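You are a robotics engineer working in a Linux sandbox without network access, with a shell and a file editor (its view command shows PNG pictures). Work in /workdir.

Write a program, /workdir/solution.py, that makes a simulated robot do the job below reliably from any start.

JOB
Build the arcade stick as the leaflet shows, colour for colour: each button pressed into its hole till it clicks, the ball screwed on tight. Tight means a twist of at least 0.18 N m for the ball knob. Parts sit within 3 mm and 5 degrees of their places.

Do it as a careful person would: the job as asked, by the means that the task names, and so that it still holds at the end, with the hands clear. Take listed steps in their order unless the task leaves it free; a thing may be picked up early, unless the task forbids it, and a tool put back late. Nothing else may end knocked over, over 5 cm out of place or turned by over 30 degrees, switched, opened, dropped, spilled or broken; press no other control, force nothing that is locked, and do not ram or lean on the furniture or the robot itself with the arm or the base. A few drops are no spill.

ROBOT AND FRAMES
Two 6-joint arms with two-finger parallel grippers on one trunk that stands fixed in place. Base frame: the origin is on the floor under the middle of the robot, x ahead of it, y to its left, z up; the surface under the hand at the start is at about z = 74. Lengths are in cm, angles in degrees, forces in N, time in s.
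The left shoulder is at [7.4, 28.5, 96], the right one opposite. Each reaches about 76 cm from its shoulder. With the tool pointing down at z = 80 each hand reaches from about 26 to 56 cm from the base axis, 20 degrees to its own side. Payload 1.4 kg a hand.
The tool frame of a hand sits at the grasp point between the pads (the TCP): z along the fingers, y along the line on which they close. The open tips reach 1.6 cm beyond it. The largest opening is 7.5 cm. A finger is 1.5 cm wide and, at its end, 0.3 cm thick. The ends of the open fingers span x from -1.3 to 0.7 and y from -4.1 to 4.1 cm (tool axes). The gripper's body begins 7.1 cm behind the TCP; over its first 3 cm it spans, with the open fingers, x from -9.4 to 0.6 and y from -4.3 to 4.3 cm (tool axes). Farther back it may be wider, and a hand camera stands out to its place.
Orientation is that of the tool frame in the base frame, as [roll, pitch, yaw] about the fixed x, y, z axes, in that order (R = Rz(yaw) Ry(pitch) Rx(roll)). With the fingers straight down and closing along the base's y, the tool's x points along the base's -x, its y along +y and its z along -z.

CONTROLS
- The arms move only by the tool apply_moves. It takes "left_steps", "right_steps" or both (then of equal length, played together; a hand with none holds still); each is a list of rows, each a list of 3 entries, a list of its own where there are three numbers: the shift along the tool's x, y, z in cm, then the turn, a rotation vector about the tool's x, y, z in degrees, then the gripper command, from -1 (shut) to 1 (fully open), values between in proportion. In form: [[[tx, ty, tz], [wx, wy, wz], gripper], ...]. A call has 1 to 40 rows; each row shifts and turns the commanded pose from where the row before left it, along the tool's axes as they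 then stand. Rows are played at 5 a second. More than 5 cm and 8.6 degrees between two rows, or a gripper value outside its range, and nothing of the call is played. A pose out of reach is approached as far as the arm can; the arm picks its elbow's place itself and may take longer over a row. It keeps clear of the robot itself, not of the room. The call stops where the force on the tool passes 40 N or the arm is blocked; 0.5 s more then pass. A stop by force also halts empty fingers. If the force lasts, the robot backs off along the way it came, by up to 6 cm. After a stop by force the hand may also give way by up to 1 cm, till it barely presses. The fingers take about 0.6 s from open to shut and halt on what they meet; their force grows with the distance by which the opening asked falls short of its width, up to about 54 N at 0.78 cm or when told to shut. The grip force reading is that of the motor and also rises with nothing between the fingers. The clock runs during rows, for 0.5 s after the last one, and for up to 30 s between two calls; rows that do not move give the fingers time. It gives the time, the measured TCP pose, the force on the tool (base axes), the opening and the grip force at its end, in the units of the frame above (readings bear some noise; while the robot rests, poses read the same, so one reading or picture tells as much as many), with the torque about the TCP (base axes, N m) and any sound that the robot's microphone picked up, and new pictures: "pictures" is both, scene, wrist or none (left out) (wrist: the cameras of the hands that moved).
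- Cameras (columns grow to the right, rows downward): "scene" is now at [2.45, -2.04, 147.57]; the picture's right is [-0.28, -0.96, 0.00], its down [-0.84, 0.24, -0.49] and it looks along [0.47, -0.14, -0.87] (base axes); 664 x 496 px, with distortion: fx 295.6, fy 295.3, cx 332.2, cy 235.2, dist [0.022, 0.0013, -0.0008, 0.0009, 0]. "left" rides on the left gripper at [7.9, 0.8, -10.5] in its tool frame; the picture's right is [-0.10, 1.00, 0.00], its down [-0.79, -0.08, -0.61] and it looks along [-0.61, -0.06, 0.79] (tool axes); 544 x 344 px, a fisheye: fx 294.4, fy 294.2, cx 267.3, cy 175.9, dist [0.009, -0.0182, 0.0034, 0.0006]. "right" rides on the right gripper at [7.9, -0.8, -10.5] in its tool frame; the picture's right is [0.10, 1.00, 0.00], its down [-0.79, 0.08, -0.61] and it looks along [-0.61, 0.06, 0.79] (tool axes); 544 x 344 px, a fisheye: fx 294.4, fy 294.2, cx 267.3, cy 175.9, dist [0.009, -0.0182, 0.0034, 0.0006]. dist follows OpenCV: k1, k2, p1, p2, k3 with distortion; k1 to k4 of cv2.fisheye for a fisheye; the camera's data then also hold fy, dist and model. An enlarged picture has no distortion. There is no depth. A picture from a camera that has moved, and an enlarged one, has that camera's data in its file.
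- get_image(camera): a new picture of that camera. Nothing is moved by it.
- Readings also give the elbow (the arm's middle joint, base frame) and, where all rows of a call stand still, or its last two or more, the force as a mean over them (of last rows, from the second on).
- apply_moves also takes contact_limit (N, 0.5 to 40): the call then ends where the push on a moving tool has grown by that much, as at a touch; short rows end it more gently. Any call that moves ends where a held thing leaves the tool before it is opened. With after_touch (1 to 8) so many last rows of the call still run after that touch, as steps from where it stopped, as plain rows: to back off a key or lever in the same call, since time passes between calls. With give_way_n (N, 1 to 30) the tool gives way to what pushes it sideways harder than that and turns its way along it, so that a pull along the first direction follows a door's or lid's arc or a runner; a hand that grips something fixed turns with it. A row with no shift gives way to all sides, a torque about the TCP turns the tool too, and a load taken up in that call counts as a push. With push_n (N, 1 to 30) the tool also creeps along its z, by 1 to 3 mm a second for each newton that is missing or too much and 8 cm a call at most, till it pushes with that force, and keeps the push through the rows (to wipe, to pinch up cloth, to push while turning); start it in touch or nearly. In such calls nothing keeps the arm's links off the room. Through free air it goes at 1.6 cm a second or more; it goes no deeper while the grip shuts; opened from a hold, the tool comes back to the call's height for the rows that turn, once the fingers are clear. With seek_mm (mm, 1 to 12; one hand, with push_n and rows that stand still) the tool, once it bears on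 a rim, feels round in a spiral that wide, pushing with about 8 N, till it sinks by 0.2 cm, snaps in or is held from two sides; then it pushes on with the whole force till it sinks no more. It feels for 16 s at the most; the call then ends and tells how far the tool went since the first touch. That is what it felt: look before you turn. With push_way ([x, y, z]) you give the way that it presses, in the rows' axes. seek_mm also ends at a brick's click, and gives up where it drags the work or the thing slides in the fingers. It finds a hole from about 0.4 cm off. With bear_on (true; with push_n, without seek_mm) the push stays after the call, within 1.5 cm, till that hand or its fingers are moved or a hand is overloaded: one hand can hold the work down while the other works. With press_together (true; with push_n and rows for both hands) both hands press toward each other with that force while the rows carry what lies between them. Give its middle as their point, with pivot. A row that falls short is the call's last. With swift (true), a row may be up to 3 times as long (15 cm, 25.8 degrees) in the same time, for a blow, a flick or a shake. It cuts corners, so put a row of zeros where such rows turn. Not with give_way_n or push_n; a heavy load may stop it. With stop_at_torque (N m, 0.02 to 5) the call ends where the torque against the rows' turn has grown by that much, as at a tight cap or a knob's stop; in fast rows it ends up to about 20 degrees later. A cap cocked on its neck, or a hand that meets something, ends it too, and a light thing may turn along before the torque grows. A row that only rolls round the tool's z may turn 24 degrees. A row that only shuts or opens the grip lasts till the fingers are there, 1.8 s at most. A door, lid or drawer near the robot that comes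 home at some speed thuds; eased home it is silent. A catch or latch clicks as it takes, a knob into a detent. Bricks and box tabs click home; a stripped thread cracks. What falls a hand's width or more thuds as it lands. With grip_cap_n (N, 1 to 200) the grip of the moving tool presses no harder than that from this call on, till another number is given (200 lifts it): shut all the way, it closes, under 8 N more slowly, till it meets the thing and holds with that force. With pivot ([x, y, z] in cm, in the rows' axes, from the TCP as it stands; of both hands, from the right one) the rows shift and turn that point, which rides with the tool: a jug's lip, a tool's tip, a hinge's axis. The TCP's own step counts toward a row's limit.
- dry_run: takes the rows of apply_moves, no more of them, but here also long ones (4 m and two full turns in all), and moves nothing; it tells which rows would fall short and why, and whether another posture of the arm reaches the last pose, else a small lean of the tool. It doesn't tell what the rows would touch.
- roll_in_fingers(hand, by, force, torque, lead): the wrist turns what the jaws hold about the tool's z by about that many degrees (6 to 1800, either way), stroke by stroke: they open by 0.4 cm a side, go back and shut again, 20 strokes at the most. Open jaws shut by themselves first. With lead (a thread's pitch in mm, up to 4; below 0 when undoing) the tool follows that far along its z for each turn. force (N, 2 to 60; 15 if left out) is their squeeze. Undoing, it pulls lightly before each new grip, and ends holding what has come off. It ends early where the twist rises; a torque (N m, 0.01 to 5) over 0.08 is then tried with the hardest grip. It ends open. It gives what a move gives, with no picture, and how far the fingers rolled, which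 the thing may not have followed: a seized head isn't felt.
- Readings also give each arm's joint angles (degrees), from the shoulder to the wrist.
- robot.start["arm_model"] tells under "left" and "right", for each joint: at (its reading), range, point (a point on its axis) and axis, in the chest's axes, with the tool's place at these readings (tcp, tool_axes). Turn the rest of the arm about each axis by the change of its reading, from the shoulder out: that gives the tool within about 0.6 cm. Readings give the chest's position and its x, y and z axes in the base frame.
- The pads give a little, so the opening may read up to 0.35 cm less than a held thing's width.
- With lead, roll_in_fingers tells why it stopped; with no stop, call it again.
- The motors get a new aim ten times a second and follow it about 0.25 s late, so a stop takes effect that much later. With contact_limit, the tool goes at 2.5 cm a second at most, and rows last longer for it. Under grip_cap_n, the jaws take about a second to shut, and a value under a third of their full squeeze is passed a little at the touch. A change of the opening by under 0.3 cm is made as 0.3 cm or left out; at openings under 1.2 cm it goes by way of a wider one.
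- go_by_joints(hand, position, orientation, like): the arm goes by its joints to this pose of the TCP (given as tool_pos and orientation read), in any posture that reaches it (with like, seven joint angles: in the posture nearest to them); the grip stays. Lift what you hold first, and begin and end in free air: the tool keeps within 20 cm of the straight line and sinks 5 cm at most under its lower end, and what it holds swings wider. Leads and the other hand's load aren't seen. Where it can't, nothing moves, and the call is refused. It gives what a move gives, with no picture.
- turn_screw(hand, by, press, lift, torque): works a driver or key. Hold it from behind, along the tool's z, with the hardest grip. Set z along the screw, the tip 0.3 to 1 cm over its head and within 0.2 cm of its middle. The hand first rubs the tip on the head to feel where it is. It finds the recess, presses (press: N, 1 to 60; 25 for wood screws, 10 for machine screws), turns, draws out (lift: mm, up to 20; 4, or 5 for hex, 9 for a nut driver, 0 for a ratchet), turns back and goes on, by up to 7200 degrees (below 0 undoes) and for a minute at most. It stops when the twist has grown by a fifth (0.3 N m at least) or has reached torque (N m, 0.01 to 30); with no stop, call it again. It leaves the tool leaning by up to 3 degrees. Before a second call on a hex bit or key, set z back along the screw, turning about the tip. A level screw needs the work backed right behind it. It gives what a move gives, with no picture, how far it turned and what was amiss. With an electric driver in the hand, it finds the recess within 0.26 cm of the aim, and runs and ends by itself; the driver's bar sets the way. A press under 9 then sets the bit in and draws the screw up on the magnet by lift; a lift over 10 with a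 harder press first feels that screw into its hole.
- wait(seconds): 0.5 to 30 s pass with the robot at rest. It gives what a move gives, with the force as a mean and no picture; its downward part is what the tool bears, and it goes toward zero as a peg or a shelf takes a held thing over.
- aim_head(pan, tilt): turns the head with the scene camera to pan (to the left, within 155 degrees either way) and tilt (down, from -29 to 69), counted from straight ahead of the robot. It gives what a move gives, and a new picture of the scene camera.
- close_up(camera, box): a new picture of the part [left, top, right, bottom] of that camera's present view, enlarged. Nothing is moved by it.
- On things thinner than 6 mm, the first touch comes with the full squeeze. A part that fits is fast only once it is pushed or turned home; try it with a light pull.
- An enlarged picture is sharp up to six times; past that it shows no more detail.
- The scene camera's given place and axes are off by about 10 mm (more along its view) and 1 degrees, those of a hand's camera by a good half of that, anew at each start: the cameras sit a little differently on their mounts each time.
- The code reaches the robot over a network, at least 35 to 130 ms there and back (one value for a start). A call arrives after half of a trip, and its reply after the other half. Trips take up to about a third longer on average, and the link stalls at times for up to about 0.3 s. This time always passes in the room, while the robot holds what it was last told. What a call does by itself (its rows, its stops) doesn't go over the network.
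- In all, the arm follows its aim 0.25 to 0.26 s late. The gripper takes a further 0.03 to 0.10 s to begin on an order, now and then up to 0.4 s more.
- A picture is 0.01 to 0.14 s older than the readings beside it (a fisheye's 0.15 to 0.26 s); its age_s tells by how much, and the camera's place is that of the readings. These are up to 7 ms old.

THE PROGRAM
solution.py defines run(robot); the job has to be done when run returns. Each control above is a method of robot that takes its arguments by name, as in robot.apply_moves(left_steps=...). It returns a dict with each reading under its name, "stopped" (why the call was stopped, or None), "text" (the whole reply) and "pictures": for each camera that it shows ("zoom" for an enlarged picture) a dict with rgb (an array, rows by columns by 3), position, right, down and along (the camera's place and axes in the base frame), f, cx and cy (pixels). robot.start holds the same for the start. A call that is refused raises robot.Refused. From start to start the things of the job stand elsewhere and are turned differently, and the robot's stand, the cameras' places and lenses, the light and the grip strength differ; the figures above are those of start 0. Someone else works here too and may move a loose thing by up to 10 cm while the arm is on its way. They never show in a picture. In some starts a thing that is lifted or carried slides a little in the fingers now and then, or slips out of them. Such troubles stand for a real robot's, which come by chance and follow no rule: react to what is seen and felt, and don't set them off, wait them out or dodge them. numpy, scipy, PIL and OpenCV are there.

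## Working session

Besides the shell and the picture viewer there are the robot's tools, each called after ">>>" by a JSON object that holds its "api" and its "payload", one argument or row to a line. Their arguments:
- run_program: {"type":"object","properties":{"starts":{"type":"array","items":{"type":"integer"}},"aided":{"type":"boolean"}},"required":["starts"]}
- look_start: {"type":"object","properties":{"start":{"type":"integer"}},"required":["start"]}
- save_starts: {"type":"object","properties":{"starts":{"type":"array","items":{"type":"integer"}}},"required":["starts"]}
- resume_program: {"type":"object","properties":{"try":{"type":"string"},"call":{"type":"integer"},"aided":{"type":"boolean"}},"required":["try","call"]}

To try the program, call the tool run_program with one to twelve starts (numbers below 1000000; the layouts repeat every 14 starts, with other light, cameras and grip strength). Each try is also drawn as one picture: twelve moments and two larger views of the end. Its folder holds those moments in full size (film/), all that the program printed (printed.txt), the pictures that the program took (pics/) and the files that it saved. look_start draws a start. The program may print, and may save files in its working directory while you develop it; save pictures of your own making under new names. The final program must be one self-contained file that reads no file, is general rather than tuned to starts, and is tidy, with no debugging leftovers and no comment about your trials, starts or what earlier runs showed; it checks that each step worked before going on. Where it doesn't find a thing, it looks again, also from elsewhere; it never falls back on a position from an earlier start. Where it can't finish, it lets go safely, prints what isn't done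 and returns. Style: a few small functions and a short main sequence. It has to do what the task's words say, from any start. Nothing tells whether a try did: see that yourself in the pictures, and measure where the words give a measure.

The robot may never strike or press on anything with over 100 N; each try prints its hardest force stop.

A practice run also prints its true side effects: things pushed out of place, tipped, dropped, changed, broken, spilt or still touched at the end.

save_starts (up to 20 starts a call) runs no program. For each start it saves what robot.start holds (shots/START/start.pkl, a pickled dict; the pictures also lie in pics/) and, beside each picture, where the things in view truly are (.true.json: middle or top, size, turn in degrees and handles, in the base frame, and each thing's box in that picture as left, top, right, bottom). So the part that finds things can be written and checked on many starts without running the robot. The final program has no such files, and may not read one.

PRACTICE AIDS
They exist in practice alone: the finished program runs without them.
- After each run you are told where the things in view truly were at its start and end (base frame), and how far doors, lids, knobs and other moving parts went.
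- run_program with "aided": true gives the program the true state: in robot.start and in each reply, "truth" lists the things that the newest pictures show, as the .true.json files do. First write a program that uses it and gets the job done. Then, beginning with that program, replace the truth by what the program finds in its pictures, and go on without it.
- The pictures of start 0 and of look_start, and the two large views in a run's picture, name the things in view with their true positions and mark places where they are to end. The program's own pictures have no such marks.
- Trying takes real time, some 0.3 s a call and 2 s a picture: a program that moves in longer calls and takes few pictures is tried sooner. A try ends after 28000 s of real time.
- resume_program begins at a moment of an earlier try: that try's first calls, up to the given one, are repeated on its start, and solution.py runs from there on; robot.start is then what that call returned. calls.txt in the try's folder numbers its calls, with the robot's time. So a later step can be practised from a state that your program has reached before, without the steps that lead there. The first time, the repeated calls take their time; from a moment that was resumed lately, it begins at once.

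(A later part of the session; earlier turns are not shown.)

>>> {"api": "run_program", "payload": {
  "starts": [84,85,86,88,89,90,91,92,93,94,95,97]
}}

```text
start 84: the program ran to its end; ended at 1327 s after 814 calls; force stops 0; side effects: none; picture: runs/039_start84/film.png
truly, at the start (base frame, cm): arcade stick case middle [58.0, -12.0, 79.2], turned -90.0 degrees; shaft sleeve middle [39.8, 0.3, 75.3], turned -46.0 degrees; dust washer middle [51.2, 12.0, 75.8], turned -90.0 degrees; arcade button middle [52.1, -38.9, 76.3], turned -165.0 degrees; arcade button middle [32.5, -2.1, 75.4], turned -154.0 degrees; arcade button middle [35.3, -16.0, 75.4], turned 177.0 degrees; arcade button middle [32.7, -8.4, 75.4], turned -164.0 degrees; arcade button middle [43.4, -42.2, 75.4], turned -12.0 degrees; arcade button middle [32.9, 16.4, 75.4], turned -71.0 degrees; arcade button middle [31.0, 6.2, 75.4], turned 93.0 degrees; arcade button middle [34.7, -37.7, 75.4], turned 161.0 degrees; ball knob middle [35.6, -27.7, 75.7], turned -142.0 degrees; arcade stick work board middle [57.2, -12.0, 74.8], turned -90.0 degrees
truly, at the end (base frame, cm): arcade stick case middle [58.1, -11.9, 79.2], turned -90.0 degrees; shaft sleeve middle [58.2, -4.1, 81.2], turned -33.0 degrees; dust washer middle [58.2, -4.1, 80.0], turned -105.0 degrees; arcade button middle [59.7, -11.1, 79.3], turned -135.0 degrees; arcade button middle [60.9, -14.8, 79.3], turned 146.0 degrees; arcade button middle [60.9, -18.4, 79.3], turned -177.0 degrees; arcade button middle [57.0, -17.8, 79.3], turned -157.0 degrees; arcade button middle [55.8, -10.5, 79.3], turned 62.0 degrees; arcade button middle [57.0, -14.2, 79.3], turned -146.0 degrees; arcade button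 middle [60.1, -22.1, 79.3], turned 64.0 degrees; arcade button middle [56.2, -21.5, 79.3], turned -154.0 degrees; ball knob middle [58.1, -4.1, 84.1], turned -166.0 degrees; teal t-shirt middle [60.2, 32.0, 75.1], its own corners (two of the hem, then the upper outer ends) [[44.5, 27.4, 74.9], [44.5, 36.6, 75.0], [54.7, 42.0, 75.0], [54.7, 21.9, 75.0]], the middle of its top edge [41.9, 32.0, 74.2], 28% lying open
The arcade stick is built.

start 85: the program ran to its end; ended at 1507 s after 937 calls; force stops 2, the hardest at 40 N; side effects: none; picture: runs/039_start85/film.png
truly, at the start (base frame, cm): arcade stick case middle [58.0, -7.0, 79.2], turned -90.0 degrees; shaft sleeve middle [26.9, 2.3, 75.3], turned -164.0 degrees; dust washer middle [51.2, 17.0, 75.8], turned -90.0 degrees; arcade button middle [35.7, -29.3, 75.4], turned 176.0 degrees; arcade button middle [44.0, 15.1, 76.3], turned -90.0 degrees; arcade button middle [33.6, -11.8, 75.4], turned 115.0 degrees; arcade button middle [34.6, -3.9, 75.4], turned -37.0 degrees; arcade button middle [42.5, -26.7, 76.3], turned -148.0 degrees; arcade button middle [29.2, 15.2, 75.4], turned 95.0 degrees; arcade button middle [35.2, 4.2, 75.4], turned 62.0 degrees; arcade button middle [36.4, -21.6, 75.4], turned 81.0 degrees; ball knob middle [41.0, -39.5, 75.7], turned 51.0 degrees; arcade stick work board middle [57.2, -7.0, 74.8], turned -90.0 degrees
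truly, at the end (base frame, cm): arcade stick case middle [58.2, -7.0, 79.2], turned -90.0 degrees; shaft sleeve middle [58.2, 0.8, 81.2], turned -127.0 degrees; dust washer middle [58.1, 0.8, 80.0], turned -112.0 degrees; arcade button middle [57.1, -9.3, 79.3], turned -140.0 degrees; arcade button middle [61.0, -9.9, 79.3], turned -89.0 degrees; arcade button middle [61.0, -13.5, 79.3], turned 115.0 degrees; arcade button middle [57.1, -12.9, 79.3], turned -44.0 degrees; arcade button middle [55.9, -5.6, 79.3], turned -153.0 degrees; arcade button middle [59.8, -6.2, 79.3], turned 65.0 degrees; arcade button middle [60.2, -17.2, 79.3], turned 33.0 degrees; arcade button middle [56.3, -16.6, 79.3], turned 95.0 degrees; ball knob middle [58.2, 0.8, 84.1], turned 47.0 degrees; teal t-shirt middle [60.2, 37.0, 75.1], its own corners (two of the hem, then the upper outer ends) [[44.5, 32.4, 74.9], [44.5, 41.6, 75.0], [54.7, 47.0, 75.0], [54.7, 26.9, 75.0]], the middle of its top edge [41.9, 37.0, 74.2], 28% lying open
The arcade stick is built.

start 86: the program ran to its end; ended at 1628 s after 934 calls; force stops 0; side effects: none; picture: runs/039_start86/film.png
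truly, at the start (base frame, cm): arcade stick case middle [63.6, -0.6, 79.2], turned -89.0 degrees; shaft sleeve middle [43.1, 4.1, 75.3], turned -152.0 degrees; dust washer middle [56.6, 23.3, 75.8], turned -89.0 degrees; arcade button middle [63.6, -24.8, 76.3], turned -22.0 degrees; arcade button middle [37.3, 15.1, 75.4], turned 60.0 degrees; arcade button middle [39.4, -4.3, 75.4], turned 156.0 degrees; arcade button middle [35.9, 6.1, 75.4], turned -23.0 degrees; arcade button middle [55.5, -22.0, 76.3], turned -103.0 degrees; arcade button middle [49.6, 2.4, 76.3], turned -89.0 degrees; arcade button middle [42.9, 22.7, 75.4], turned 4.0 degrees; arcade button middle [49.6, -23.2, 76.3], turned 144.0 degrees; ball knob middle [35.9, -18.2, 75.7], turned -122.0 degrees; arcade stick work board middle [62.8, -0.6, 74.8], turned -89.0 degrees
truly, at the end (base frame, cm): arcade stick case middle [63.7, -0.6, 79.2], turned -89.0 degrees; shaft sleeve middle [63.6, 7.2, 81.2], turned -140.0 degrees; dust washer middle [56.6, 23.3, 75.8], turned -89.0 degrees; arcade button middle [62.6, -2.9, 79.3], turned -1.0 degrees; arcade button middle [66.5, -3.5, 79.3], turned 54.0 degrees; arcade button middle [66.5, -7.1, 79.3], turned 149.0 degrees; arcade button middle [65.8, -10.8, 79.3], turned -52.0 degrees; arcade button middle [61.4, 0.8, 79.3], turned -110.0 degrees; arcade button middle [65.3, 0.2, 79.3], turned -59.0 degrees; arcade button middle [62.6, -6.5, 79.3], turned -38.0 degrees; arcade button middle [61.9, -10.2, 79.3], turned -164.0 degrees; ball knob middle [35.9, -18.2, 75.7], turned -122.0 degrees
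solution.py:703: RuntimeWarning: invalid value encountered in scalar divide
  return moved(x), (abs(misses(x)) < max(0.8, 0.03 * per_cm)).sum() / len(points)
Given up, as the orange washer could not be fitted. Not done: washer, ball.

start 88: the program ran to its end; ended at 2837 s after 2076 calls; force stops 1, the hardest at 40 N; side effects: none; picture: runs/039_start88/film.png
truly, at the start (base frame, cm): arcade stick case middle [58.0, -7.0, 79.2], turned -90.0 degrees; shaft sleeve middle [39.9, 18.6, 74.7], turned 90.0 degrees; dust washer middle [51.2, 17.0, 75.8], turned -90.0 degrees; arcade button middle [32.2, -18.6, 75.4], turned 30.0 degrees; arcade button middle [45.4, 18.0, 76.3], turned -14.0 degrees; arcade button middle [32.4, -5.4, 75.4], turned -102.0 degrees; arcade button middle [35.1, -11.7, 75.4], turned 171.0 degrees; arcade button middle [37.5, -27.8, 75.4], turned -28.0 degrees; arcade button middle [36.5, 4.0, 75.4], turned 122.0 degrees; arcade button middle [35.9, 16.1, 75.4], turned 140.0 degrees; arcade button middle [44.8, -29.7, 76.3], turned 55.0 degrees; ball knob middle [56.0, -31.0, 76.6], turned -121.0 degrees; teal t-shirt middle [60.2, 37.0, 75.1], its own corners (two of the hem, then the upper outer ends) [[44.5, 32.4, 74.9], [44.5, 41.6, 75.0], [54.7, 47.0, 75.0], [54.7, 26.9, 75.0]], the middle of its top edge [41.9, 37.0, 74.2], 28% lying open; arcade stick work board middle [57.2, -7.0, 74.8], turned -90.0 degrees
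truly, at the end (base frame, cm): arcade stick case middle [58.2, -7.0, 79.2], turned -90.0 degrees; shaft sleeve middle [58.2, 0.7, 81.2], turned -15.0 degrees; dust washer middle [58.1, 0.7, 80.0], turned -112.0 degrees; arcade button middle [57.1, -9.3, 79.3], turned 30.0 degrees; arcade button middle [56.3, -16.6, 79.3], turned -45.0 degrees; arcade button middle [61.0, -13.5, 79.3], turned -109.0 degrees; arcade button middle [57.1, -12.9, 79.3], turned 171.0 degrees; arcade button middle [55.9, -5.6, 79.3], turned -13.0 degrees; arcade button middle [59.8, -6.2, 79.3], turned 106.0 degrees; arcade button middle [60.2, -17.2, 79.3], turned 104.0 degrees; arcade button middle [61.0, -9.9, 79.3], turned 92.0 degrees; ball knob middle [32.8, -7.9, 75.7], turned -67.0 degrees; teal t-shirt middle [60.2, 37.0, 75.1], its own corners (two of the hem, then the upper outer ends) [[44.5, 32.4, 74.9], [44.5, 41.6, 75.0], [54.7, 47.0, 75.0], [54.7, 26.9, 75.0]], the middle of its top edge [41.9, 37.0, 74.2], 28% lying open
Given up, as the blue ball could not be fitted. Not done: ball.

start 89: the program ran to its end; ended at 1369 s after 810 calls; force stops 0; side effects: none; picture: runs/039_start89/film.png
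truly, at the start (base frame, cm): arcade stick case middle [58.0, -2.0, 79.2], turned -90.0 degrees; shaft sleeve middle [31.5, 23.0, 75.3], turned 140.0 degrees; dust washer middle [51.2, 22.0, 75.8], turned -90.0 degrees; arcade button middle [33.8, -23.3, 75.4], turned 29.0 degrees; arcade button middle [35.3, -3.0, 75.4], turned 152.0 degrees; arcade button middle [30.6, 3.4, 75.4], turned 178.0 degrees; arcade button middle [29.3, 13.2, 75.4], turned 37.0 degrees; arcade button middle [37.8, -13.7, 75.4], turned -83.0 degrees; arcade button middle [44.0, 1.2, 76.3], turned -90.0 degrees; arcade button middle [45.1, 20.4, 76.3], turned 71.0 degrees; arcade button middle [30.8, -9.2, 75.4], turned 117.0 degrees; ball knob middle [51.1, -27.0, 76.6], turned 116.0 degrees; arcade stick work board middle [57.2, -2.0, 74.8], turned -90.0 degrees
truly, at the end (base frame, cm): arcade stick case middle [58.1, -2.0, 79.2], turned -90.0 degrees; shaft sleeve middle [58.1, 5.7, 81.2], turned 160.0 degrees; dust washer middle [58.1, 5.7, 80.0], turned -113.0 degrees; arcade button middle [57.0, -4.3, 79.3], turned 64.0 degrees; arcade button middle [60.9, -4.9, 79.3], turned 152.0 degrees; arcade button middle [60.9, -8.5, 79.3], turned 155.0 degrees; arcade button middle [60.1, -12.2, 79.3], turned -8.0 degrees; arcade button middle [55.8, -0.6, 79.3], turned -68.0 degrees; arcade button middle [59.7, -1.2, 79.3], turned -105.0 degrees; arcade button middle [57.0, -7.9, 79.3], turned 56.0 degrees; arcade button middle [56.2, -11.6, 79.3], turned 94.0 degrees; ball knob middle [58.1, 5.8, 84.1], turned 108.0 degrees; teal t-shirt middle [60.2, 42.0, 75.1], its own corners (two of the hem, then the upper outer ends) [[44.5, 37.4, 74.9], [44.5, 46.6, 75.0], [54.7, 52.0,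 75.0], [54.7, 31.9, 75.0]], the middle of its top edge [41.9, 42.0, 74.2], 28% lying open
The arcade stick is built.

start 90: the program ran to its end; ended at 1451 s after 849 calls; force stops 0; side effects: none; picture: runs/039_start90/film.png
truly, at the start (base frame, cm): arcade stick case middle [63.0, -2.0, 79.2], turned -90.0 degrees; shaft sleeve middle [50.6, -1.4, 76.2], turned 1.0 degrees; dust washer middle [56.2, 22.0, 75.8], turned -90.0 degrees; arcade button middle [37.8, -14.7, 75.4], turned -171.0 degrees; arcade button middle [30.0, 8.1, 75.4], turned -73.0 degrees; arcade button middle [49.0, -5.1, 76.3], turned -90.0 degrees; arcade button middle [48.1, 19.5, 76.3], turned -34.0 degrees; arcade button middle [40.3, -20.5, 75.4], turned -114.0 degrees; arcade button middle [42.3, 0.8, 75.4], turned -99.0 degrees; arcade button middle [35.5, 4.8, 75.4], turned 176.0 degrees; arcade button middle [49.3, -26.8, 76.3], turned -166.0 degrees; ball knob middle [56.4, -26.8, 76.6], turned 156.0 degrees; arcade stick work board middle [62.2, -2.0, 74.8], turned -90.0 degrees
truly, at the end (base frame, cm): arcade stick case middle [63.1, -2.0, 79.2], turned -90.0 degrees; shaft sleeve middle [63.2, 5.8, 81.2], turned 11.0 degrees; dust washer middle [63.2, 5.7, 80.0], turned -60.0 degrees; arcade button middle [62.0, -4.3, 79.3], turned -156.0 degrees; arcade button middle [65.9, -4.9, 79.3], turned -90.0 degrees; arcade button middle [65.9, -8.5, 79.3], turned -105.0 degrees; arcade button middle [62.0, -7.9, 79.3], turned -48.0 degrees; arcade button middle [60.8, -0.6, 79.3], turned -100.0 degrees; arcade button middle [64.7, -1.2, 79.3], turned -114.0 degrees; arcade button middle [65.1, -12.2, 79.3], turned 147.0 degrees; arcade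 button middle [61.2, -11.6, 79.3], turned -137.0 degrees; ball knob middle [63.2, 5.8, 84.1], turned 135.0 degrees
The arcade stick is built.

start 91: the program ran to its end; ended at 1432 s after 878 calls; force stops 1, the hardest at 40 N; side effects: none; picture: runs/039_start91/film.png
truly, at the start (base frame, cm): arcade stick case middle [58.0, -7.0, 79.2], turned -90.0 degrees; shaft sleeve middle [34.6, 5.7, 75.3], turned -70.0 degrees; dust washer middle [51.2, 17.0, 75.8], turned -90.0 degrees; arcade button middle [51.6, -38.6, 75.4], turned 166.0 degrees; arcade button middle [31.1, 0.1, 75.4], turned -148.0 degrees; arcade button middle [37.4, -3.9, 75.4], turned -95.0 degrees; arcade button middle [22.9, 4.6, 75.4], turned 91.0 degrees; arcade button middle [31.7, -25.3, 75.4], turned -172.0 degrees; arcade button middle [43.8, 16.3, 76.3], turned 173.0 degrees; arcade button middle [31.9, -10.1, 75.4], turned -123.0 degrees; arcade button middle [43.3, -29.6, 76.3], turned -62.0 degrees; ball knob middle [50.4, -31.6, 76.6], turned 120.0 degrees; arcade stick work board middle [57.2, -7.0, 74.8], turned -90.0 degrees
truly, at the end (base frame, cm): arcade stick case middle [58.1, -7.1, 79.2], turned -90.0 degrees; shaft sleeve middle [58.1, 0.7, 81.2], turned -102.0 degrees; dust washer middle [58.2, 0.7, 80.0], turned -112.0 degrees; arcade button middle [59.7, -6.3, 79.3], turned -164.0 degrees; arcade button middle [60.9, -9.9, 79.3], turned 152.0 degrees; arcade button middle [60.9, -13.6, 79.3], turned -88.0 degrees; arcade button middle [57.0, -13.0, 79.3], turned -21.0 degrees; arcade button middle [55.8, -5.7, 79.3], turned 173.0 degrees; arcade button middle [57.0, -9.3, 79.3], turned 112.0 degrees; arcade button middle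 [60.1, -17.2, 79.3], turned -139.0 degrees; arcade button middle [56.2, -16.6, 79.3], turned -39.0 degrees; ball knob middle [58.1, 0.7, 84.1], turned 106.0 degrees; teal t-shirt middle [60.2, 37.0, 75.1], its own corners (two of the hem, then the upper outer ends) [[44.5, 32.4, 74.9], [44.5, 41.6, 75.0], [54.7, 47.0, 75.0], [54.7, 26.9, 75.0]], the middle of its top edge [41.9, 37.0, 74.2], 28% lying open
The arcade stick is built.

start 92: the program ran to its end; ended at 1581 s after 959 calls; force stops 0; side effects: none; picture: runs/039_start92/film.png
truly, at the start (base frame, cm): arcade stick case middle [68.0, 8.0, 79.2], turned -90.0 degrees; shaft sleeve middle [38.4, 18.6, 75.3], turned -154.0 degrees; dust washer middle [61.2, 32.0, 75.8], turned -90.0 degrees; arcade button middle [45.6, -2.3, 75.4], turned 81.0 degrees; arcade button middle [54.7, 34.1, 76.3], turned 90.0 degrees; arcade button middle [46.2, 5.3, 75.4], turned 60.0 degrees; arcade button middle [56.3, 27.1, 76.3], turned 0.0 degrees; arcade button middle [46.9, -20.0, 75.4], turned 112.0 degrees; arcade button middle [41.6, 12.2, 75.4], turned 68.0 degrees; arcade button middle [46.8, 21.1, 75.4], turned 48.0 degrees; arcade button middle [46.9, -9.5, 75.4], turned 59.0 degrees; ball knob middle [56.5, -17.5, 76.6], turned 174.0 degrees; arcade stick work board middle [67.2, 8.0, 74.8], turned -90.0 degrees
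truly, at the end (base frame, cm): arcade stick case middle [68.2, 8.0, 79.2], turned -90.0 degrees; shaft sleeve middle [68.3, 15.7, 81.2], turned -164.0 degrees; dust washer middle [68.3, 15.8, 80.0], turned 90.0 degrees; arcade button middle [69.9, 8.8, 79.3], turned 96.0 degrees; arcade button middle [71.0, 5.1, 79.3], turned 66.0 degrees; arcade button middle [71.0, 1.5, 79.3], turned 67.0 degrees; arcade button middle [67.1, 2.1, 79.3], turned -31.0 degrees; arcade button middle [66.0, 9.4, 79.3], turned 143.0 degrees; arcade button middle [67.1, 5.7, 79.3], turned 83.0 degrees; arcade button middle [70.2, -2.2, 79.3], turned 33.0 degrees; arcade button middle [66.3, -1.6, 79.3], turned 59.0 degrees; ball knob middle [68.3, 15.8, 84.1], turned 154.0 degrees
The arcade stick is built.

start 93: the program ran to its end; ended at 3040 s after 984 calls; force stops 0; side effects: none; picture: runs/039_start93/film.png
truly, at the start (base frame, cm): arcade stick case middle [68.2, 9.6, 79.2], turned -90.0 degrees; shaft sleeve middle [46.4, 8.6, 75.3], turned -119.0 degrees; dust washer middle [61.4, 33.6, 75.8], turned -90.0 degrees; arcade button middle [41.5, -10.4, 75.4], turned -82.0 degrees; arcade button middle [37.8, 26.2, 75.4], turned -25.0 degrees; arcade button middle [45.5, 3.9, 75.4], turned 93.0 degrees; arcade button middle [44.0, 13.5, 75.4], turned 172.0 degrees; arcade button middle [62.9, -17.3, 76.3], turned -154.0 degrees; arcade button middle [54.2, 12.7, 76.3], turned -90.0 degrees; arcade button middle [37.5, 10.6, 75.4], turned 129.0 degrees; arcade button middle [47.4, -6.6, 75.4], turned -49.0 degrees; ball knob middle [65.6, -10.2, 76.6], turned 26.0 degrees
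truly, at the end (base frame, cm): arcade stick case middle [68.3, 9.6, 79.2], turned -90.0 degrees; shaft sleeve middle [46.4, 8.6, 75.3], turned -119.0 degrees; dust washer middle [61.5, 33.6, 75.8], turned -90.0 degrees; arcade button middle [69.9, 10.4, 79.3], turned -52.0 degrees; arcade button middle [37.8, 26.2, 75.4], turned -25.0 degrees; arcade button middle [71.1, 3.1, 79.3], turned 33.0 degrees; arcade button middle [70.4, -0.6, 79.3], turned 148.0 degrees; arcade button middle [66.0, 11.0, 79.3], turned -116.0 degrees; arcade button middle [67.2, 7.3, 79.3], turned -90.0 degrees; arcade button middle [49.9, -3.1, 75.4], turned 92.0 degrees; arcade button middle [71.1, 6.7, 79.3], turned -42.0 degrees; ball knob middle [65.6, -10.2, 76.6], turned 26.0 degrees
Given up, as the white button could not be fitted. Not done: button 7, button 8, sleeve, washer, ball.

start 94: the program ran to its end; ended at 1449 s after 855 calls; force stops 0; side effects: none; picture: runs/039_start94/film.png
truly, at the start (base frame, cm): arcade stick case middle [58.0, -7.0, 79.2], turned -90.0 degrees; shaft sleeve middle [36.6, 11.1, 75.3], turned 70.0 degrees; dust washer middle [51.2, 17.0, 75.8], turned -90.0 degrees; arcade button middle [33.8, -27.2, 75.4], turned -156.0 degrees; arcade button middle [44.5, 19.0, 76.3], turned 140.0 degrees; arcade button middle [44.0, -10.1, 76.3], turned -90.0 degrees; arcade button middle [37.1, -0.5, 75.4], turned -21.0 degrees; arcade button middle [43.6, -25.6, 76.3], turned 93.0 degrees; arcade button middle [30.8, -4.8, 75.4], turned -10.0 degrees; arcade button middle [27.5, 1.1, 75.4], turned -161.0 degrees; arcade button middle [56.1, -32.0, 76.3], turned -8.0 degrees; ball knob middle [41.9, -36.5, 75.7], turned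 -118.0 degrees; arcade stick work board middle [57.2, -7.0, 74.8], turned -90.0 degrees
truly, at the end (base frame, cm): arcade stick case middle [58.1, -7.0, 79.2], turned -90.0 degrees; shaft sleeve middle [58.1, 0.8, 81.2], turned 42.0 degrees; dust washer middle [58.1, 0.8, 80.0], turned -111.0 degrees; arcade button middle [57.0, -9.3, 79.3], turned 173.0 degrees; arcade button middle [56.2, -16.6, 79.3], turned 103.0 degrees; arcade button middle [60.9, -13.6, 79.3], turned -75.0 degrees; arcade button middle [60.1, -17.2, 79.3], turned -65.0 degrees; arcade button middle [55.8, -5.6, 79.3], turned 116.0 degrees; arcade button middle [59.7, -6.2, 79.3], turned -33.0 degrees; arcade button middle [57.0, -12.9, 79.3], turned 175.0 degrees; arcade button middle [60.9, -9.9, 79.3], turned 45.0 degrees; ball knob middle [58.1, 0.8, 84.1], turned -84.0 degrees; teal t-shirt middle [60.2, 37.0, 75.1], its own corners (two of the hem, then the upper outer ends) [[44.5, 32.4, 74.9], [44.5, 41.6, 75.0], [54.7, 47.0, 75.0], [54.7, 26.9, 75.0]], the middle of its top edge [41.9, 37.0, 74.2], 28% lying open
The arcade stick is built.

start 95: the program ran to its end; ended at 1508 s after 897 calls; force stops 0; side effects: none; picture: runs/039_start95/film.png
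truly, at the start (base frame, cm): arcade stick case middle [58.0, -2.0, 79.2], turned -90.0 degrees; shaft sleeve middle [40.0, 3.2, 75.3], turned 107.0 degrees; dust washer middle [51.2, 22.0, 75.8], turned -90.0 degrees; arcade button middle [37.1, -14.6, 75.4], turned 130.0 degrees; arcade button middle [41.7, 22.6, 76.3], turned -2.0 degrees; arcade button middle [34.1, 15.9, 75.4], turned -65.0 degrees; arcade button middle [44.0, 7.5, 76.3], turned -90.0 degrees; arcade button middle [39.0, -29.6, 75.6], turned 20.0 degrees; arcade button middle [33.9, 6.0, 75.4], turned -158.0 degrees; arcade button middle [32.9, -4.1, 75.4], turned 171.0 degrees; arcade button middle [34.7, -32.4, 75.4], turned 40.0 degrees; ball knob middle [56.4, -28.7, 76.6], turned 39.0 degrees; arcade stick work board middle [57.2, -2.0, 74.8], turned -90.0 degrees
truly, at the end (base frame, cm): arcade stick case middle [58.1, -2.0, 79.2], turned -90.0 degrees; shaft sleeve middle [58.1, 5.8, 81.2], turned 82.0 degrees; dust washer middle [58.1, 5.7, 80.0], turned -104.0 degrees; arcade button middle [57.0, -4.3, 79.3], turned 167.0 degrees; arcade button middle [60.9, -4.9, 79.3], turned -17.0 degrees; arcade button middle [60.9, -8.5, 79.3], turned -88.0 degrees; arcade button middle [60.1, -12.2, 79.3], turned -112.0 degrees; arcade button middle [55.8, -0.6, 79.3], turned -77.0 degrees; arcade button middle [59.7, -1.2, 79.3], turned 180.0 degrees; arcade button middle [57.0, -7.9, 79.3], turned 171.0 degrees; arcade button middle [56.2, -11.6, 79.3], turned 77.0 degrees; ball knob middle [58.1, 5.8, 84.1], turned 34.0 degrees; teal t-shirt middle [60.2, 42.0, 75.1], its own corners (two of the hem, then the upper outer ends) [[44.5, 37.4, 74.9], [44.5, 46.6, 75.0], [54.7, 52.0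, 75.0], [54.7, 31.9, 75.0]], the middle of its top edge [41.9, 42.0, 74.2], 28% lying open
The arcade stick is built.

start 97: the program ran to its end; ended at 1554 s after 917 calls; force stops 0; side effects: none; picture: runs/039_start97/film.png
truly, at the start (base frame, cm): arcade stick case middle [63.0, -7.0, 79.2], turned -90.0 degrees; shaft sleeve middle [35.8, -2.1, 75.3], turned -94.0 degrees; dust washer middle [56.2, 17.0, 75.8], turned -90.0 degrees; arcade button middle [58.5, -37.5, 75.6], turned 9.0 degrees; arcade button middle [35.4, 9.5, 75.4], turned -89.0 degrees; arcade button middle [37.4, -13.0, 75.4], turned -137.0 degrees; arcade button middle [34.5, 18.9, 75.4], turned 65.0 degrees; arcade button middle [40.1, -26.8, 75.4], turned 15.0 degrees; arcade button middle [36.7, 3.2, 75.4], turned -164.0 degrees; arcade button middle [46.9, 12.4, 76.3], turned -170.0 degrees; arcade button middle [51.2, -31.5, 76.3], turned -74.0 degrees; ball knob middle [58.2, -28.5, 76.6], turned -114.0 degrees; arcade stick work board middle [62.2, -7.0, 74.8], turned -90.0 degrees
truly, at the end (base frame, cm): arcade stick case middle [63.2, -7.1, 79.2], turned -90.0 degrees; shaft sleeve middle [63.2, 0.7, 81.2], turned -78.0 degrees; dust washer middle [63.2, 0.8, 80.0], turned -113.0 degrees; arcade button middle [62.1, -9.3, 79.3], turned 168.0 degrees; arcade button middle [66.0, -9.9, 79.3], turned -104.0 degrees; arcade button middle [66.0, -13.6, 79.3], turned -130.0 degrees; arcade button middle [65.2, -17.2, 79.3], turned 28.0 degrees; arcade button middle [60.9, -5.6, 79.3], turned 29.0 degrees; arcade button middle [64.8, -6.3, 79.3], turned -135.0 degrees; arcade button middle [62.1, -12.9, 79.3], turned 175.0 degrees; arcade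 button middle [61.3, -16.6, 79.3], turned -44.0 degrees; ball knob middle [63.2, 0.7, 84.1], turned -134.0 degrees
The arcade stick is built.
```

```bash
cd /workdir/runs; for s in 86 88 93; do echo "=== $s"; grep -h "Setback" 039_start$s/dbg.txt | cut -c1-90 | sort | uniq -c; sed -n 2,4p 039_start$s/dbg.txt; done; grep -A22 "== orange" 039_start86/dbg.txt | cut -c1-220; grep -A26 "== blue ball" 039_start88/dbg.txt | cut -c1-520
```

```text
=== 86
     12 >>> Setback: no loose orange washer is in sight.
      2 >>> Setback: the orange washer is not where it was.
      5 >>> Setback: the white button is not where it was.
leaflet ['red', 'yellow', 'green', 'white', 'green', 'red', 'white', 'yellow'] case [63.72 -0.79 79.33]
  left 5 [ 0.58  0.14 -0.36  3.62  0.83 -1.82]
  right 5 [ 0.46 -0.04  0.63  0.13  1.78 -3.11]
=== 88
      1 >>> Setback: the blue ball is not where it was.
      8 >>> Setback: the blue ball would not go in.
      1 >>> Setback: the left arm was stopped (stopped in row 2 (left hand): the force on the tool
leaflet ['red', 'yellow', 'green', 'white', 'green', 'red', 'white', 'yellow'] case [61.69 -7.15 78.56]
  left 5 [ 0.    0.39  0.05 -2.85  1.53  1.6 ]
  right 5 [-0.03 -0.04 -0.22 -6.29 -0.62 -2.96]
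=== 93
      2 >>> Setback: no loose white button is in sight.
     11 >>> Setback: the white button is not where it was.
leaflet ['red', 'yellow', 'green', 'white', 'green', 'red', 'white', 'yellow'] case [68.42  7.69 80.1 ]
  left 4 [-0.54  0.15 -0.03  1.36 -0.37 -2.55]
  right 4 [-0.63  0.14 -0.12 -1.33  0.06 -3.38]
== orange washer [0.  7.8 0. ] call 722 t 1464.1 wall 2893
    k0 find_case marks 439 cam z 69.3 [-0.   -0.    0.    0.01  0.    0.  ]
    k293 seated orange washer none 0.22 0.00 [-0.    7.82 -0.02] d [-0.    0.02 -0.13] tilt 1.0 
    survey r(-3,-2) r(-0,1) y(-4,-9) y(0,-2) g(-4,2) g(1,-6) w(-45,-36) w(-45,-26) w(-45,36) w(-2,-6) w(1,-10) w(2,-3) b(-28,-17) b(-1,8) o(1,1)
    survey r(-5,1) r(-2,4) y(-5,-5) y(-1,1) g(-5,5) g(-1,-3) w(-20,43) w(-13,28) w(-4,9) w(-0,-41) w(5,-32) w(-3,-3) w(6,-24) w(-0,-7) w(1,-0) w(10,20) b(-28,-16) b(-5,8) b(-0,17) b(-1,9) o(-20,43) o(-4,11) o(2,10) o(-3,
    k294 inspect orange washer none 0.08 0.00 [-18.87  44.17  -5.42] d [0.63 1.23 0.47] tilt 0.0 
    k295 inspect orange washer none 0.17 0.86 [-3.54 12.18  0.07] d [ 0.9   1.09 -0.04] tilt 0.3 
    k296 inspect orange washer none 0.18 0.00 [2.28 9.46 1.46] d [ 0.25 -0.89  1.35] tilt 0.1 
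    survey r(-5,-4) r(-3,-2) y(-6,-12) y(-2,-5) g(-6,-1) g(-1,-9) w(-46,3) w(-45,7) w(-4,-9) w(-4,-17) w(-3,4) w(-3,8) w(-3,-2) w(-4,-8) w(-2,-13) w(0,-5) w(5,12) b(-29,-17) b(-6,-8) b(-5,7) b(-5,13) b(-5,1) b(-3,-17) b(
    k297 inspect orange washer none nan 0.00 [-3.97 11.52 -0.45] d [-0.97  0.45 -0.56] tilt 0.0 
    k298 inspect orange washer none 0.10 0.00 [  5.48 -12.13   0.98] d [0.39 0.18 0.87] tilt 0.1 
>>> Setback: no loose orange washer is in sight.
    k299 find_case marks 248 cam z 64.5 [ 0.57  0.12  0.23 -0.3  -5.28 -0.2 ]
    k300 find_case marks 247 cam z 64.4 [-0.43 -0.06  0.79  0.21 -5.73  0.96]
    k0 find_case marks 423 cam z 70.1 [-0.12  0.16  0.32  0.76 -0.16  1.23]
    k301 seated orange washer none 0.22 0.00 [ 0.    7.82 -0.05] d [ 0.    0.02 -0.16] tilt 0.3 
    survey r(-3,-2) r(-0,2) y(-4,-9) y(0,-2) g(-4,2) g(1,-6) w(-2,-6) w(1,-10) w(2,-3) b(-28,-17) b(-1,8) o(-2,-2) o(1,1)
    survey r(-6,2) r(-3,5) y(-6,-5) y(-2,1) g(-7,5) g(-2,-2) w(-48,7) w(-47,4) w(-20,43) w(-16,27) w(-5,9) w(-5,-6) w(-4,-3) w(-1,-7) w(-1,0) w(5,-4) w(5,6) w(14,17) b(-29,-15) b(-6,9) b(-2,17) b(4,16) b(-2,9) o(-20,43) 
    k302 inspect orange washer none 0.09 0.00 [-19.69  44.24  -5.55] d [0.71 1.15 0.34] tilt 0.0 
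    k303 inspect orange washer none 0.19 0.00 [-4.86 45.15 -6.59] d [-0.15  0.86 -0.7 ] tilt 0.2 
    k304 inspect orange washer none 0.15 0.46 [-5.18 12.62  0.09] d [ 0.46  0.94 -0.02] tilt 0.2 
    k305 inspect orange washer none 0.21 0.00 [-4.69 40.47 -6.82] d [-0.28  1.   -0.93] tilt 0.3 
    k306 inspect orange washer none nan 0.00 [ 1.27 11.43 -1.04] d [-0.29  0.63 -1.15] tilt 0.0 
== blue ball [0.  7.8 0. ] call 638 t 885.9 wall 1809
    k0 find_case marks 508 cam z 70.9 [-0.   -0.    0.   -0.01 -0.   -0.01]
    k122 seated blue ball none 0.22 0.09 [-0.01  7.8   4.85] d [-0.01 -0.    0.68] tilt 0.1 
    survey r(-2,-2) r(0,1) y(-3,-9) y(1,-2) g(-3,2) g(2,-6) w(-48,-34) w(-2,-6) w(1,-10) b(-2,-24) o(-3,-9) o(-1,7) o(1,1)
    k123 inspect blue ball OK 0.82 0.99 [ -1.86 -24.1   -3.57] d [ 0.15 -0.29 -0.14] tilt 0.0 
  plan right lean 48 from [ -1.96 -24.04  -5.1 ] to None
    k124 find_part blue ball none 0.26 0.83 [ -1.88 -24.77  -1.72] d [ 0.08 -0.72  1.72] tilt 0.0 
>>> Setback: the blue ball is not where it was.
    k0 find_case marks 507 cam z 70.9 [-0. -0. -0.  0.  0. -0.]
    k125 seated blue ball none 0.20 0.07 [-0.    7.83  4.58] d [-0.    0.03  0.42] tilt 0.1 
    survey r(-2,-2) r(0,1) y(-3,-9) y(1,-2) g(-3,2) g(2,-6) w(-48,-34) w(-2,-6) w(1,-10) b(8,-24) o(-3,-9) o(-1,7) o(1,1)
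    k126 inspect blue ball OK 0.81 0.99 [  8.24 -24.11  -3.69] d [ 0.29 -0.29 -0.26] tilt 0.0 
  plan right lean 48 from [  8.02 -24.    -5.1 ] to None
    k127 find_part blue ball OK 1.00 0.99 [  8.04 -24.34  -3.18] d [ 0.02 -0.34  0.25] tilt 0.0 
    k128 find_part blue ball OK 0.94 0.90 [  7.97 -23.92  -3.47] d [-0.04  0.08 -0.04] tilt 0.5 
    picked tool [  7.63 -24.1   -3.03] dq [-0.32  0.83  0.01  0.15  0.12  0.07] F [-3.2, 0.5, 1.6] w 3.36 20.6
    k129 find_panel marks 69 cam z 9.2 
      offset [-0.07 -0.09 -0.11] [-0.1   0.34  0.08]
    k130 find_hold blue ball OK 0.99 0.93 [0.15 7.71 7.98] d [-0.06 -0.03  0.  ] tilt 0.1 
    k131 find_panel marks 109 cam z 7.4 
      offset [-0.05 -0.13 -0.11] [-0.28  0.33 -0.06]
    k132 find_hold blue ball OK 0.95 0.90 [0.03 7.77 6.13] d [ 0.01  0.01 -0.01] tilt 0.3 
    feel 0.48 19 foot [0.28 0.25 0.63] | 1.0(1.1) 0.6(1.2) 0.6(1.1) 0.6(2.2) 0.6(3.2) 0.6(4.2) 0.5(4.0,0.5:0) 0.5(3.7,1:0) 0.5(2.9,1.5:0) 0.5(2.7,2:-0) 0.5(2.1,2.5:1) 0.5w(2.8,2.5:-0) 0.5w(3.6,2.5:1) 0.5w(4.0,2.5:2) 0.5w(3.4,2.5:2) 0.5w(2.2,2.5:0) 0.5w(0.7,2.5:2) 0.5w(1.0,2.5:2)
    k133 find_panel marks 70 cam z 9.0 
      offset [-0.01 -0.16 -0.09] [-0.15  0.33  0.1 ]
    k134 find_hold blue ball OK 1.00 0.92 [-0.02  7.99  7.79] d [ 0. -0.  0.] tilt 0.5 
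    k135 find_panel marks 111 cam z 7.3 
```

```bash
cd /workdir/runs; grep -A400 "== white button \[-1.1" 039_start93/dbg.txt | grep -v -E "tumbled|inspect white button none|find_case|seated" | cut -c1-230 | head -40
```

```text
== white button [-1.1 -5.9  0. ] call 561 t 1074.8 wall 2344
    survey r(-3,-2) r(-0,1) y(-32,16) g(-4,2) g(1,-6) w(-48,-40) w(-29,17) w(-26,10) w(-25,18) w(1,-10) w(2,-3) b(-22,-1) b(-3,-20) o(-2,-2) o(0,1)
    survey r(-6,1) r(-3,4) y(-32,18) y(-3,0) g(-7,4) g(-2,-3) w(-48,-4) w(-46,-13) w(-46,-10) w(-30,16) w(-13,-25) w(-7,18) w(-4,10) w(-2,-7) w(-1,-1) w(8,10) w(13,19) w(4,-10) w(4,2) b(-23,-0) b(-6,8) b(-4,-19) o(-20,39) o(-3,11)
    k198 inspect white button OK 0.69 0.98 [-13.47 -24.34  -4.11] d [-0.38  0.63 -0.51] tilt 0.3 
    k203 inspect white button OK 0.50 0.96 [-1.5  -7.87  0.48] d [ 0.28 -0.43 -1.02] tilt 1.0 
  plan left lean 48 from [-3.18 -6.43  0.  ] to None
    k212 find_part white button none 0.31 0.67 [-4.44 -7.09  0.88] d [-1.27 -0.64 -0.62] tilt 1.3 
>>> Setback: the white button is not where it was.
    survey r(-3,-2) r(-0,1) y(-32,17) g(-4,2) g(1,-6) w(-48,-40) w(-29,17) w(-27,10) w(-25,18) w(1,-10) w(2,-3) b(-22,-1) b(-3,-20) o(-2,-2) o(0,1)
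    survey r(-6,0) y(-32,18) y(-2,-0) g(-7,3) g(-2,-4) w(-48,-10) w(-47,-4) w(-46,-0) w(-46,-14) w(-30,16) w(-21,40) w(-16,26) w(-14,11) w(-13,-25) w(-7,24) w(-5,-1) w(-2,-8) w(-1,-1) w(10,22) w(1,10) w(4,-11) w(4,-3) b(-23,-0) b(
    k238 inspect white button OK 0.66 0.98 [-13.39 -24.56  -3.96] d [-0.46  0.86 -0.36] tilt 0.5 
    k243 inspect white button OK 0.52 0.95 [-1.27 -8.17  0.51] d [ 0.41 -0.36 -0.99] tilt 1.1 
  plan left lean 48 from [-2.91 -6.75  0.  ] to None
    k250 find_part white button none 0.36 0.63 [-4.24 -7.62  0.61] d [-1.34 -0.85 -0.89] tilt 4.5 
>>> Setback: the white button is not where it was.
    survey r(-3,-2) r(-0,1) y(-32,17) g(-4,2) g(1,-6) w(-48,-40) w(-29,17) w(-27,10) w(-25,18) w(1,-10) w(2,-3) b(-22,-1) b(-3,-20) o(-2,-2) o(0,1)
    survey r(-6,0) y(-32,18) y(-2,-0) g(-7,3) g(-2,-3) w(-45,-10) w(-30,16) w(-22,48) w(-21,40) w(-16,26) w(-14,11) w(-13,-25) w(-7,24) w(-4,0) w(-2,-8) w(8,49) w(-1,-1) w(10,23) w(1,11) w(4,-10) w(4,-2) b(-23,-0) b(-4,-19) o(-21,
    k272 inspect white button OK 0.68 0.98 [-13.43 -24.42  -3.96] d [-0.49  0.86 -0.36] tilt 0.5 
    k275 inspect white button OK 0.50 0.95 [-1.22 -7.96  0.53] d [ 0.42 -0.24 -0.97] tilt 1.0 
  plan left lean 60 from [-2.84 -6.58  0.  ] to (array([-6.3,  5. ,  0. ]), array([0., 0., 1.]))
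    k284 find_part white button none 0.29 0.73 [-1.87 -5.4   1.61] d [0.95 1.2  0.11] tilt 1.0 
>>> Setback: the white button is not where it was.
    survey r(-3,-2) r(-0,1) y(-32,16) g(-4,2) g(1,-6) w(-48,-40) w(-29,17) w(-27,10) w(-25,18) w(1,-10) w(2,-3) b(-22,-1) b(-3,-20) o(-2,-2) o(0,1)
    survey r(-6,0) y(-32,18) y(-3,-0) g(-7,3) g(-2,-4) w(-46,-4) w(-46,-14) w(-46,-10) w(-30,16) w(-22,48) w(-21,40) w(-16,26) w(-14,11) w(-13,-25) w(-7,24) w(-4,-0) w(8,49) w(-2,-8) w(-1,-1) w(9,23) w(1,11) w(4,-10) w(4,-6) w(4,-
    k310 inspect white button OK 0.67 0.98 [-13.38 -24.56  -3.99] d [-0.45  0.85 -0.39] tilt 0.5 
    k315 inspect white button OK 0.53 0.95 [-1.26 -7.96  0.56] d [ 0.54 -0.27 -0.94] tilt 1.0 
  plan left lean 52 from [-2.83 -6.63  0.  ] to (array([-26., -24.,  -6.]), array([0., 0., 1.]))
    k322 find_part white button none 0.36 0.80 [-2.55 -7.08  1.34] d [ 0.26 -0.43 -0.16] tilt 0.7 
>>> Setback: the white button is not where it was.
    survey r(-3,-2) r(-0,1) y(-31,17) g(-4,2) g(1,-6) w(-48,-40) w(-29,17) w(-26,10) w(-25,18) w(-12,-19) w(1,-10) w(2,-3) b(-22,-1) b(-3,-20) o(-2,-2) o(0,1)
    survey r(-6,1) y(-32,18) y(-2,-0) g(-7,3) g(-2,-3) w(-30,16) w(-21,40) w(-16,26) w(-14,11) w(-8,24) w(-4,-1) w(7,44) w(-2,-8) w(-1,-1) w(9,23) w(0,11) w(4,-2) w(14,22) b(-23,-0) b(-4,-19) o(-21,40) o(-9,26) o(-4,-1)
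    survey r(-4,-4) y(-33,13) y(-21,52) y(-3,-7) g(-7,-2) g(-2,-10) w(-46,-3) w(-11,-17) w(-4,3) w(-4,7) w(-4,11) w(-3,-7) w(-3,-2) w(-2,19) w(-1,-21) w(1,-38) w(-4,8) w(6,-7) w(-2,-6) w(12,-19) w(14,-8) b(-24,-2) b(-11,-17) b(-7,
>>> Setback: no loose white button is in sight.
    survey r(-3,-2) r(-1,1) y(-32,17) y(0,-2) g(-4,2) g(1,-6) w(-35,-30) w(-29,17) w(-27,30) w(1,-10) w(2,-3) b(-22,-1) b(-3,-19) o(-2,-2) o(1,1) o(2,-3)
    survey r(-6,1) y(-32,18) y(-3,0) g(-7,3) g(-3,-3) w(-30,16) w(-21,40) w(-16,26) w(-15,11) w(-8,24) w(-4,-0) w(4,39) w(6,44) w(7,49) w(-2,-7) w(-1,-1) w(8,23) w(-1,11) w(14,22) w(4,-9) w(4,-1) b(-23,-0) b(-4,-19) o(-21,40) o(-9
    survey r(-5,-5) y(-33,13) y(-21,52) y(-4,-7) g(-8,-3) g(-3,-10) w(-46,-3) w(-46,-1) w(-12,-18) w(-4,7) w(-4,-7) w(-4,2) w(-2,-21) w(-0,-39) w(-5,8) w(5,-7) w(-2,-7) w(11,-20) w(14,-8) w(16,52) b(-24,-2) b(-12,-17) b(-7,-8) b(-
>>> Setback: no loose white button is in sight.
    survey r(-3,-2) r(-1,1) y(-32,16) g(-4,2) g(1,-6) w(-48,-41) w(-32,32) w(-29,17) w(-26,24) w(-17,-17) w(1,-10) w(2,-3) b(-22,-1) b(-3,-19) o(-2,-2) o(0,1)
    survey r(-6,0) y(-32,18) y(-2,-0) g(-7,3) g(-2,-4) w(-46,-14) w(-46,-10) w(-46,-4) w(-30,16) w(-21,40) w(-16,26) w(-14,11) w(-13,-26) w(-7,24) w(-4,0) w(8,49) w(-1,-8) w(-1,-1) w(9,23) w(0,11) w(4,-11) w(4,-2) w(14,22) b(-23,-
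    k467 inspect white button OK 0.69 0.98 [-13.28 -24.64  -3.96] d [-0.49  0.92 -0.36] tilt 0.6 
```

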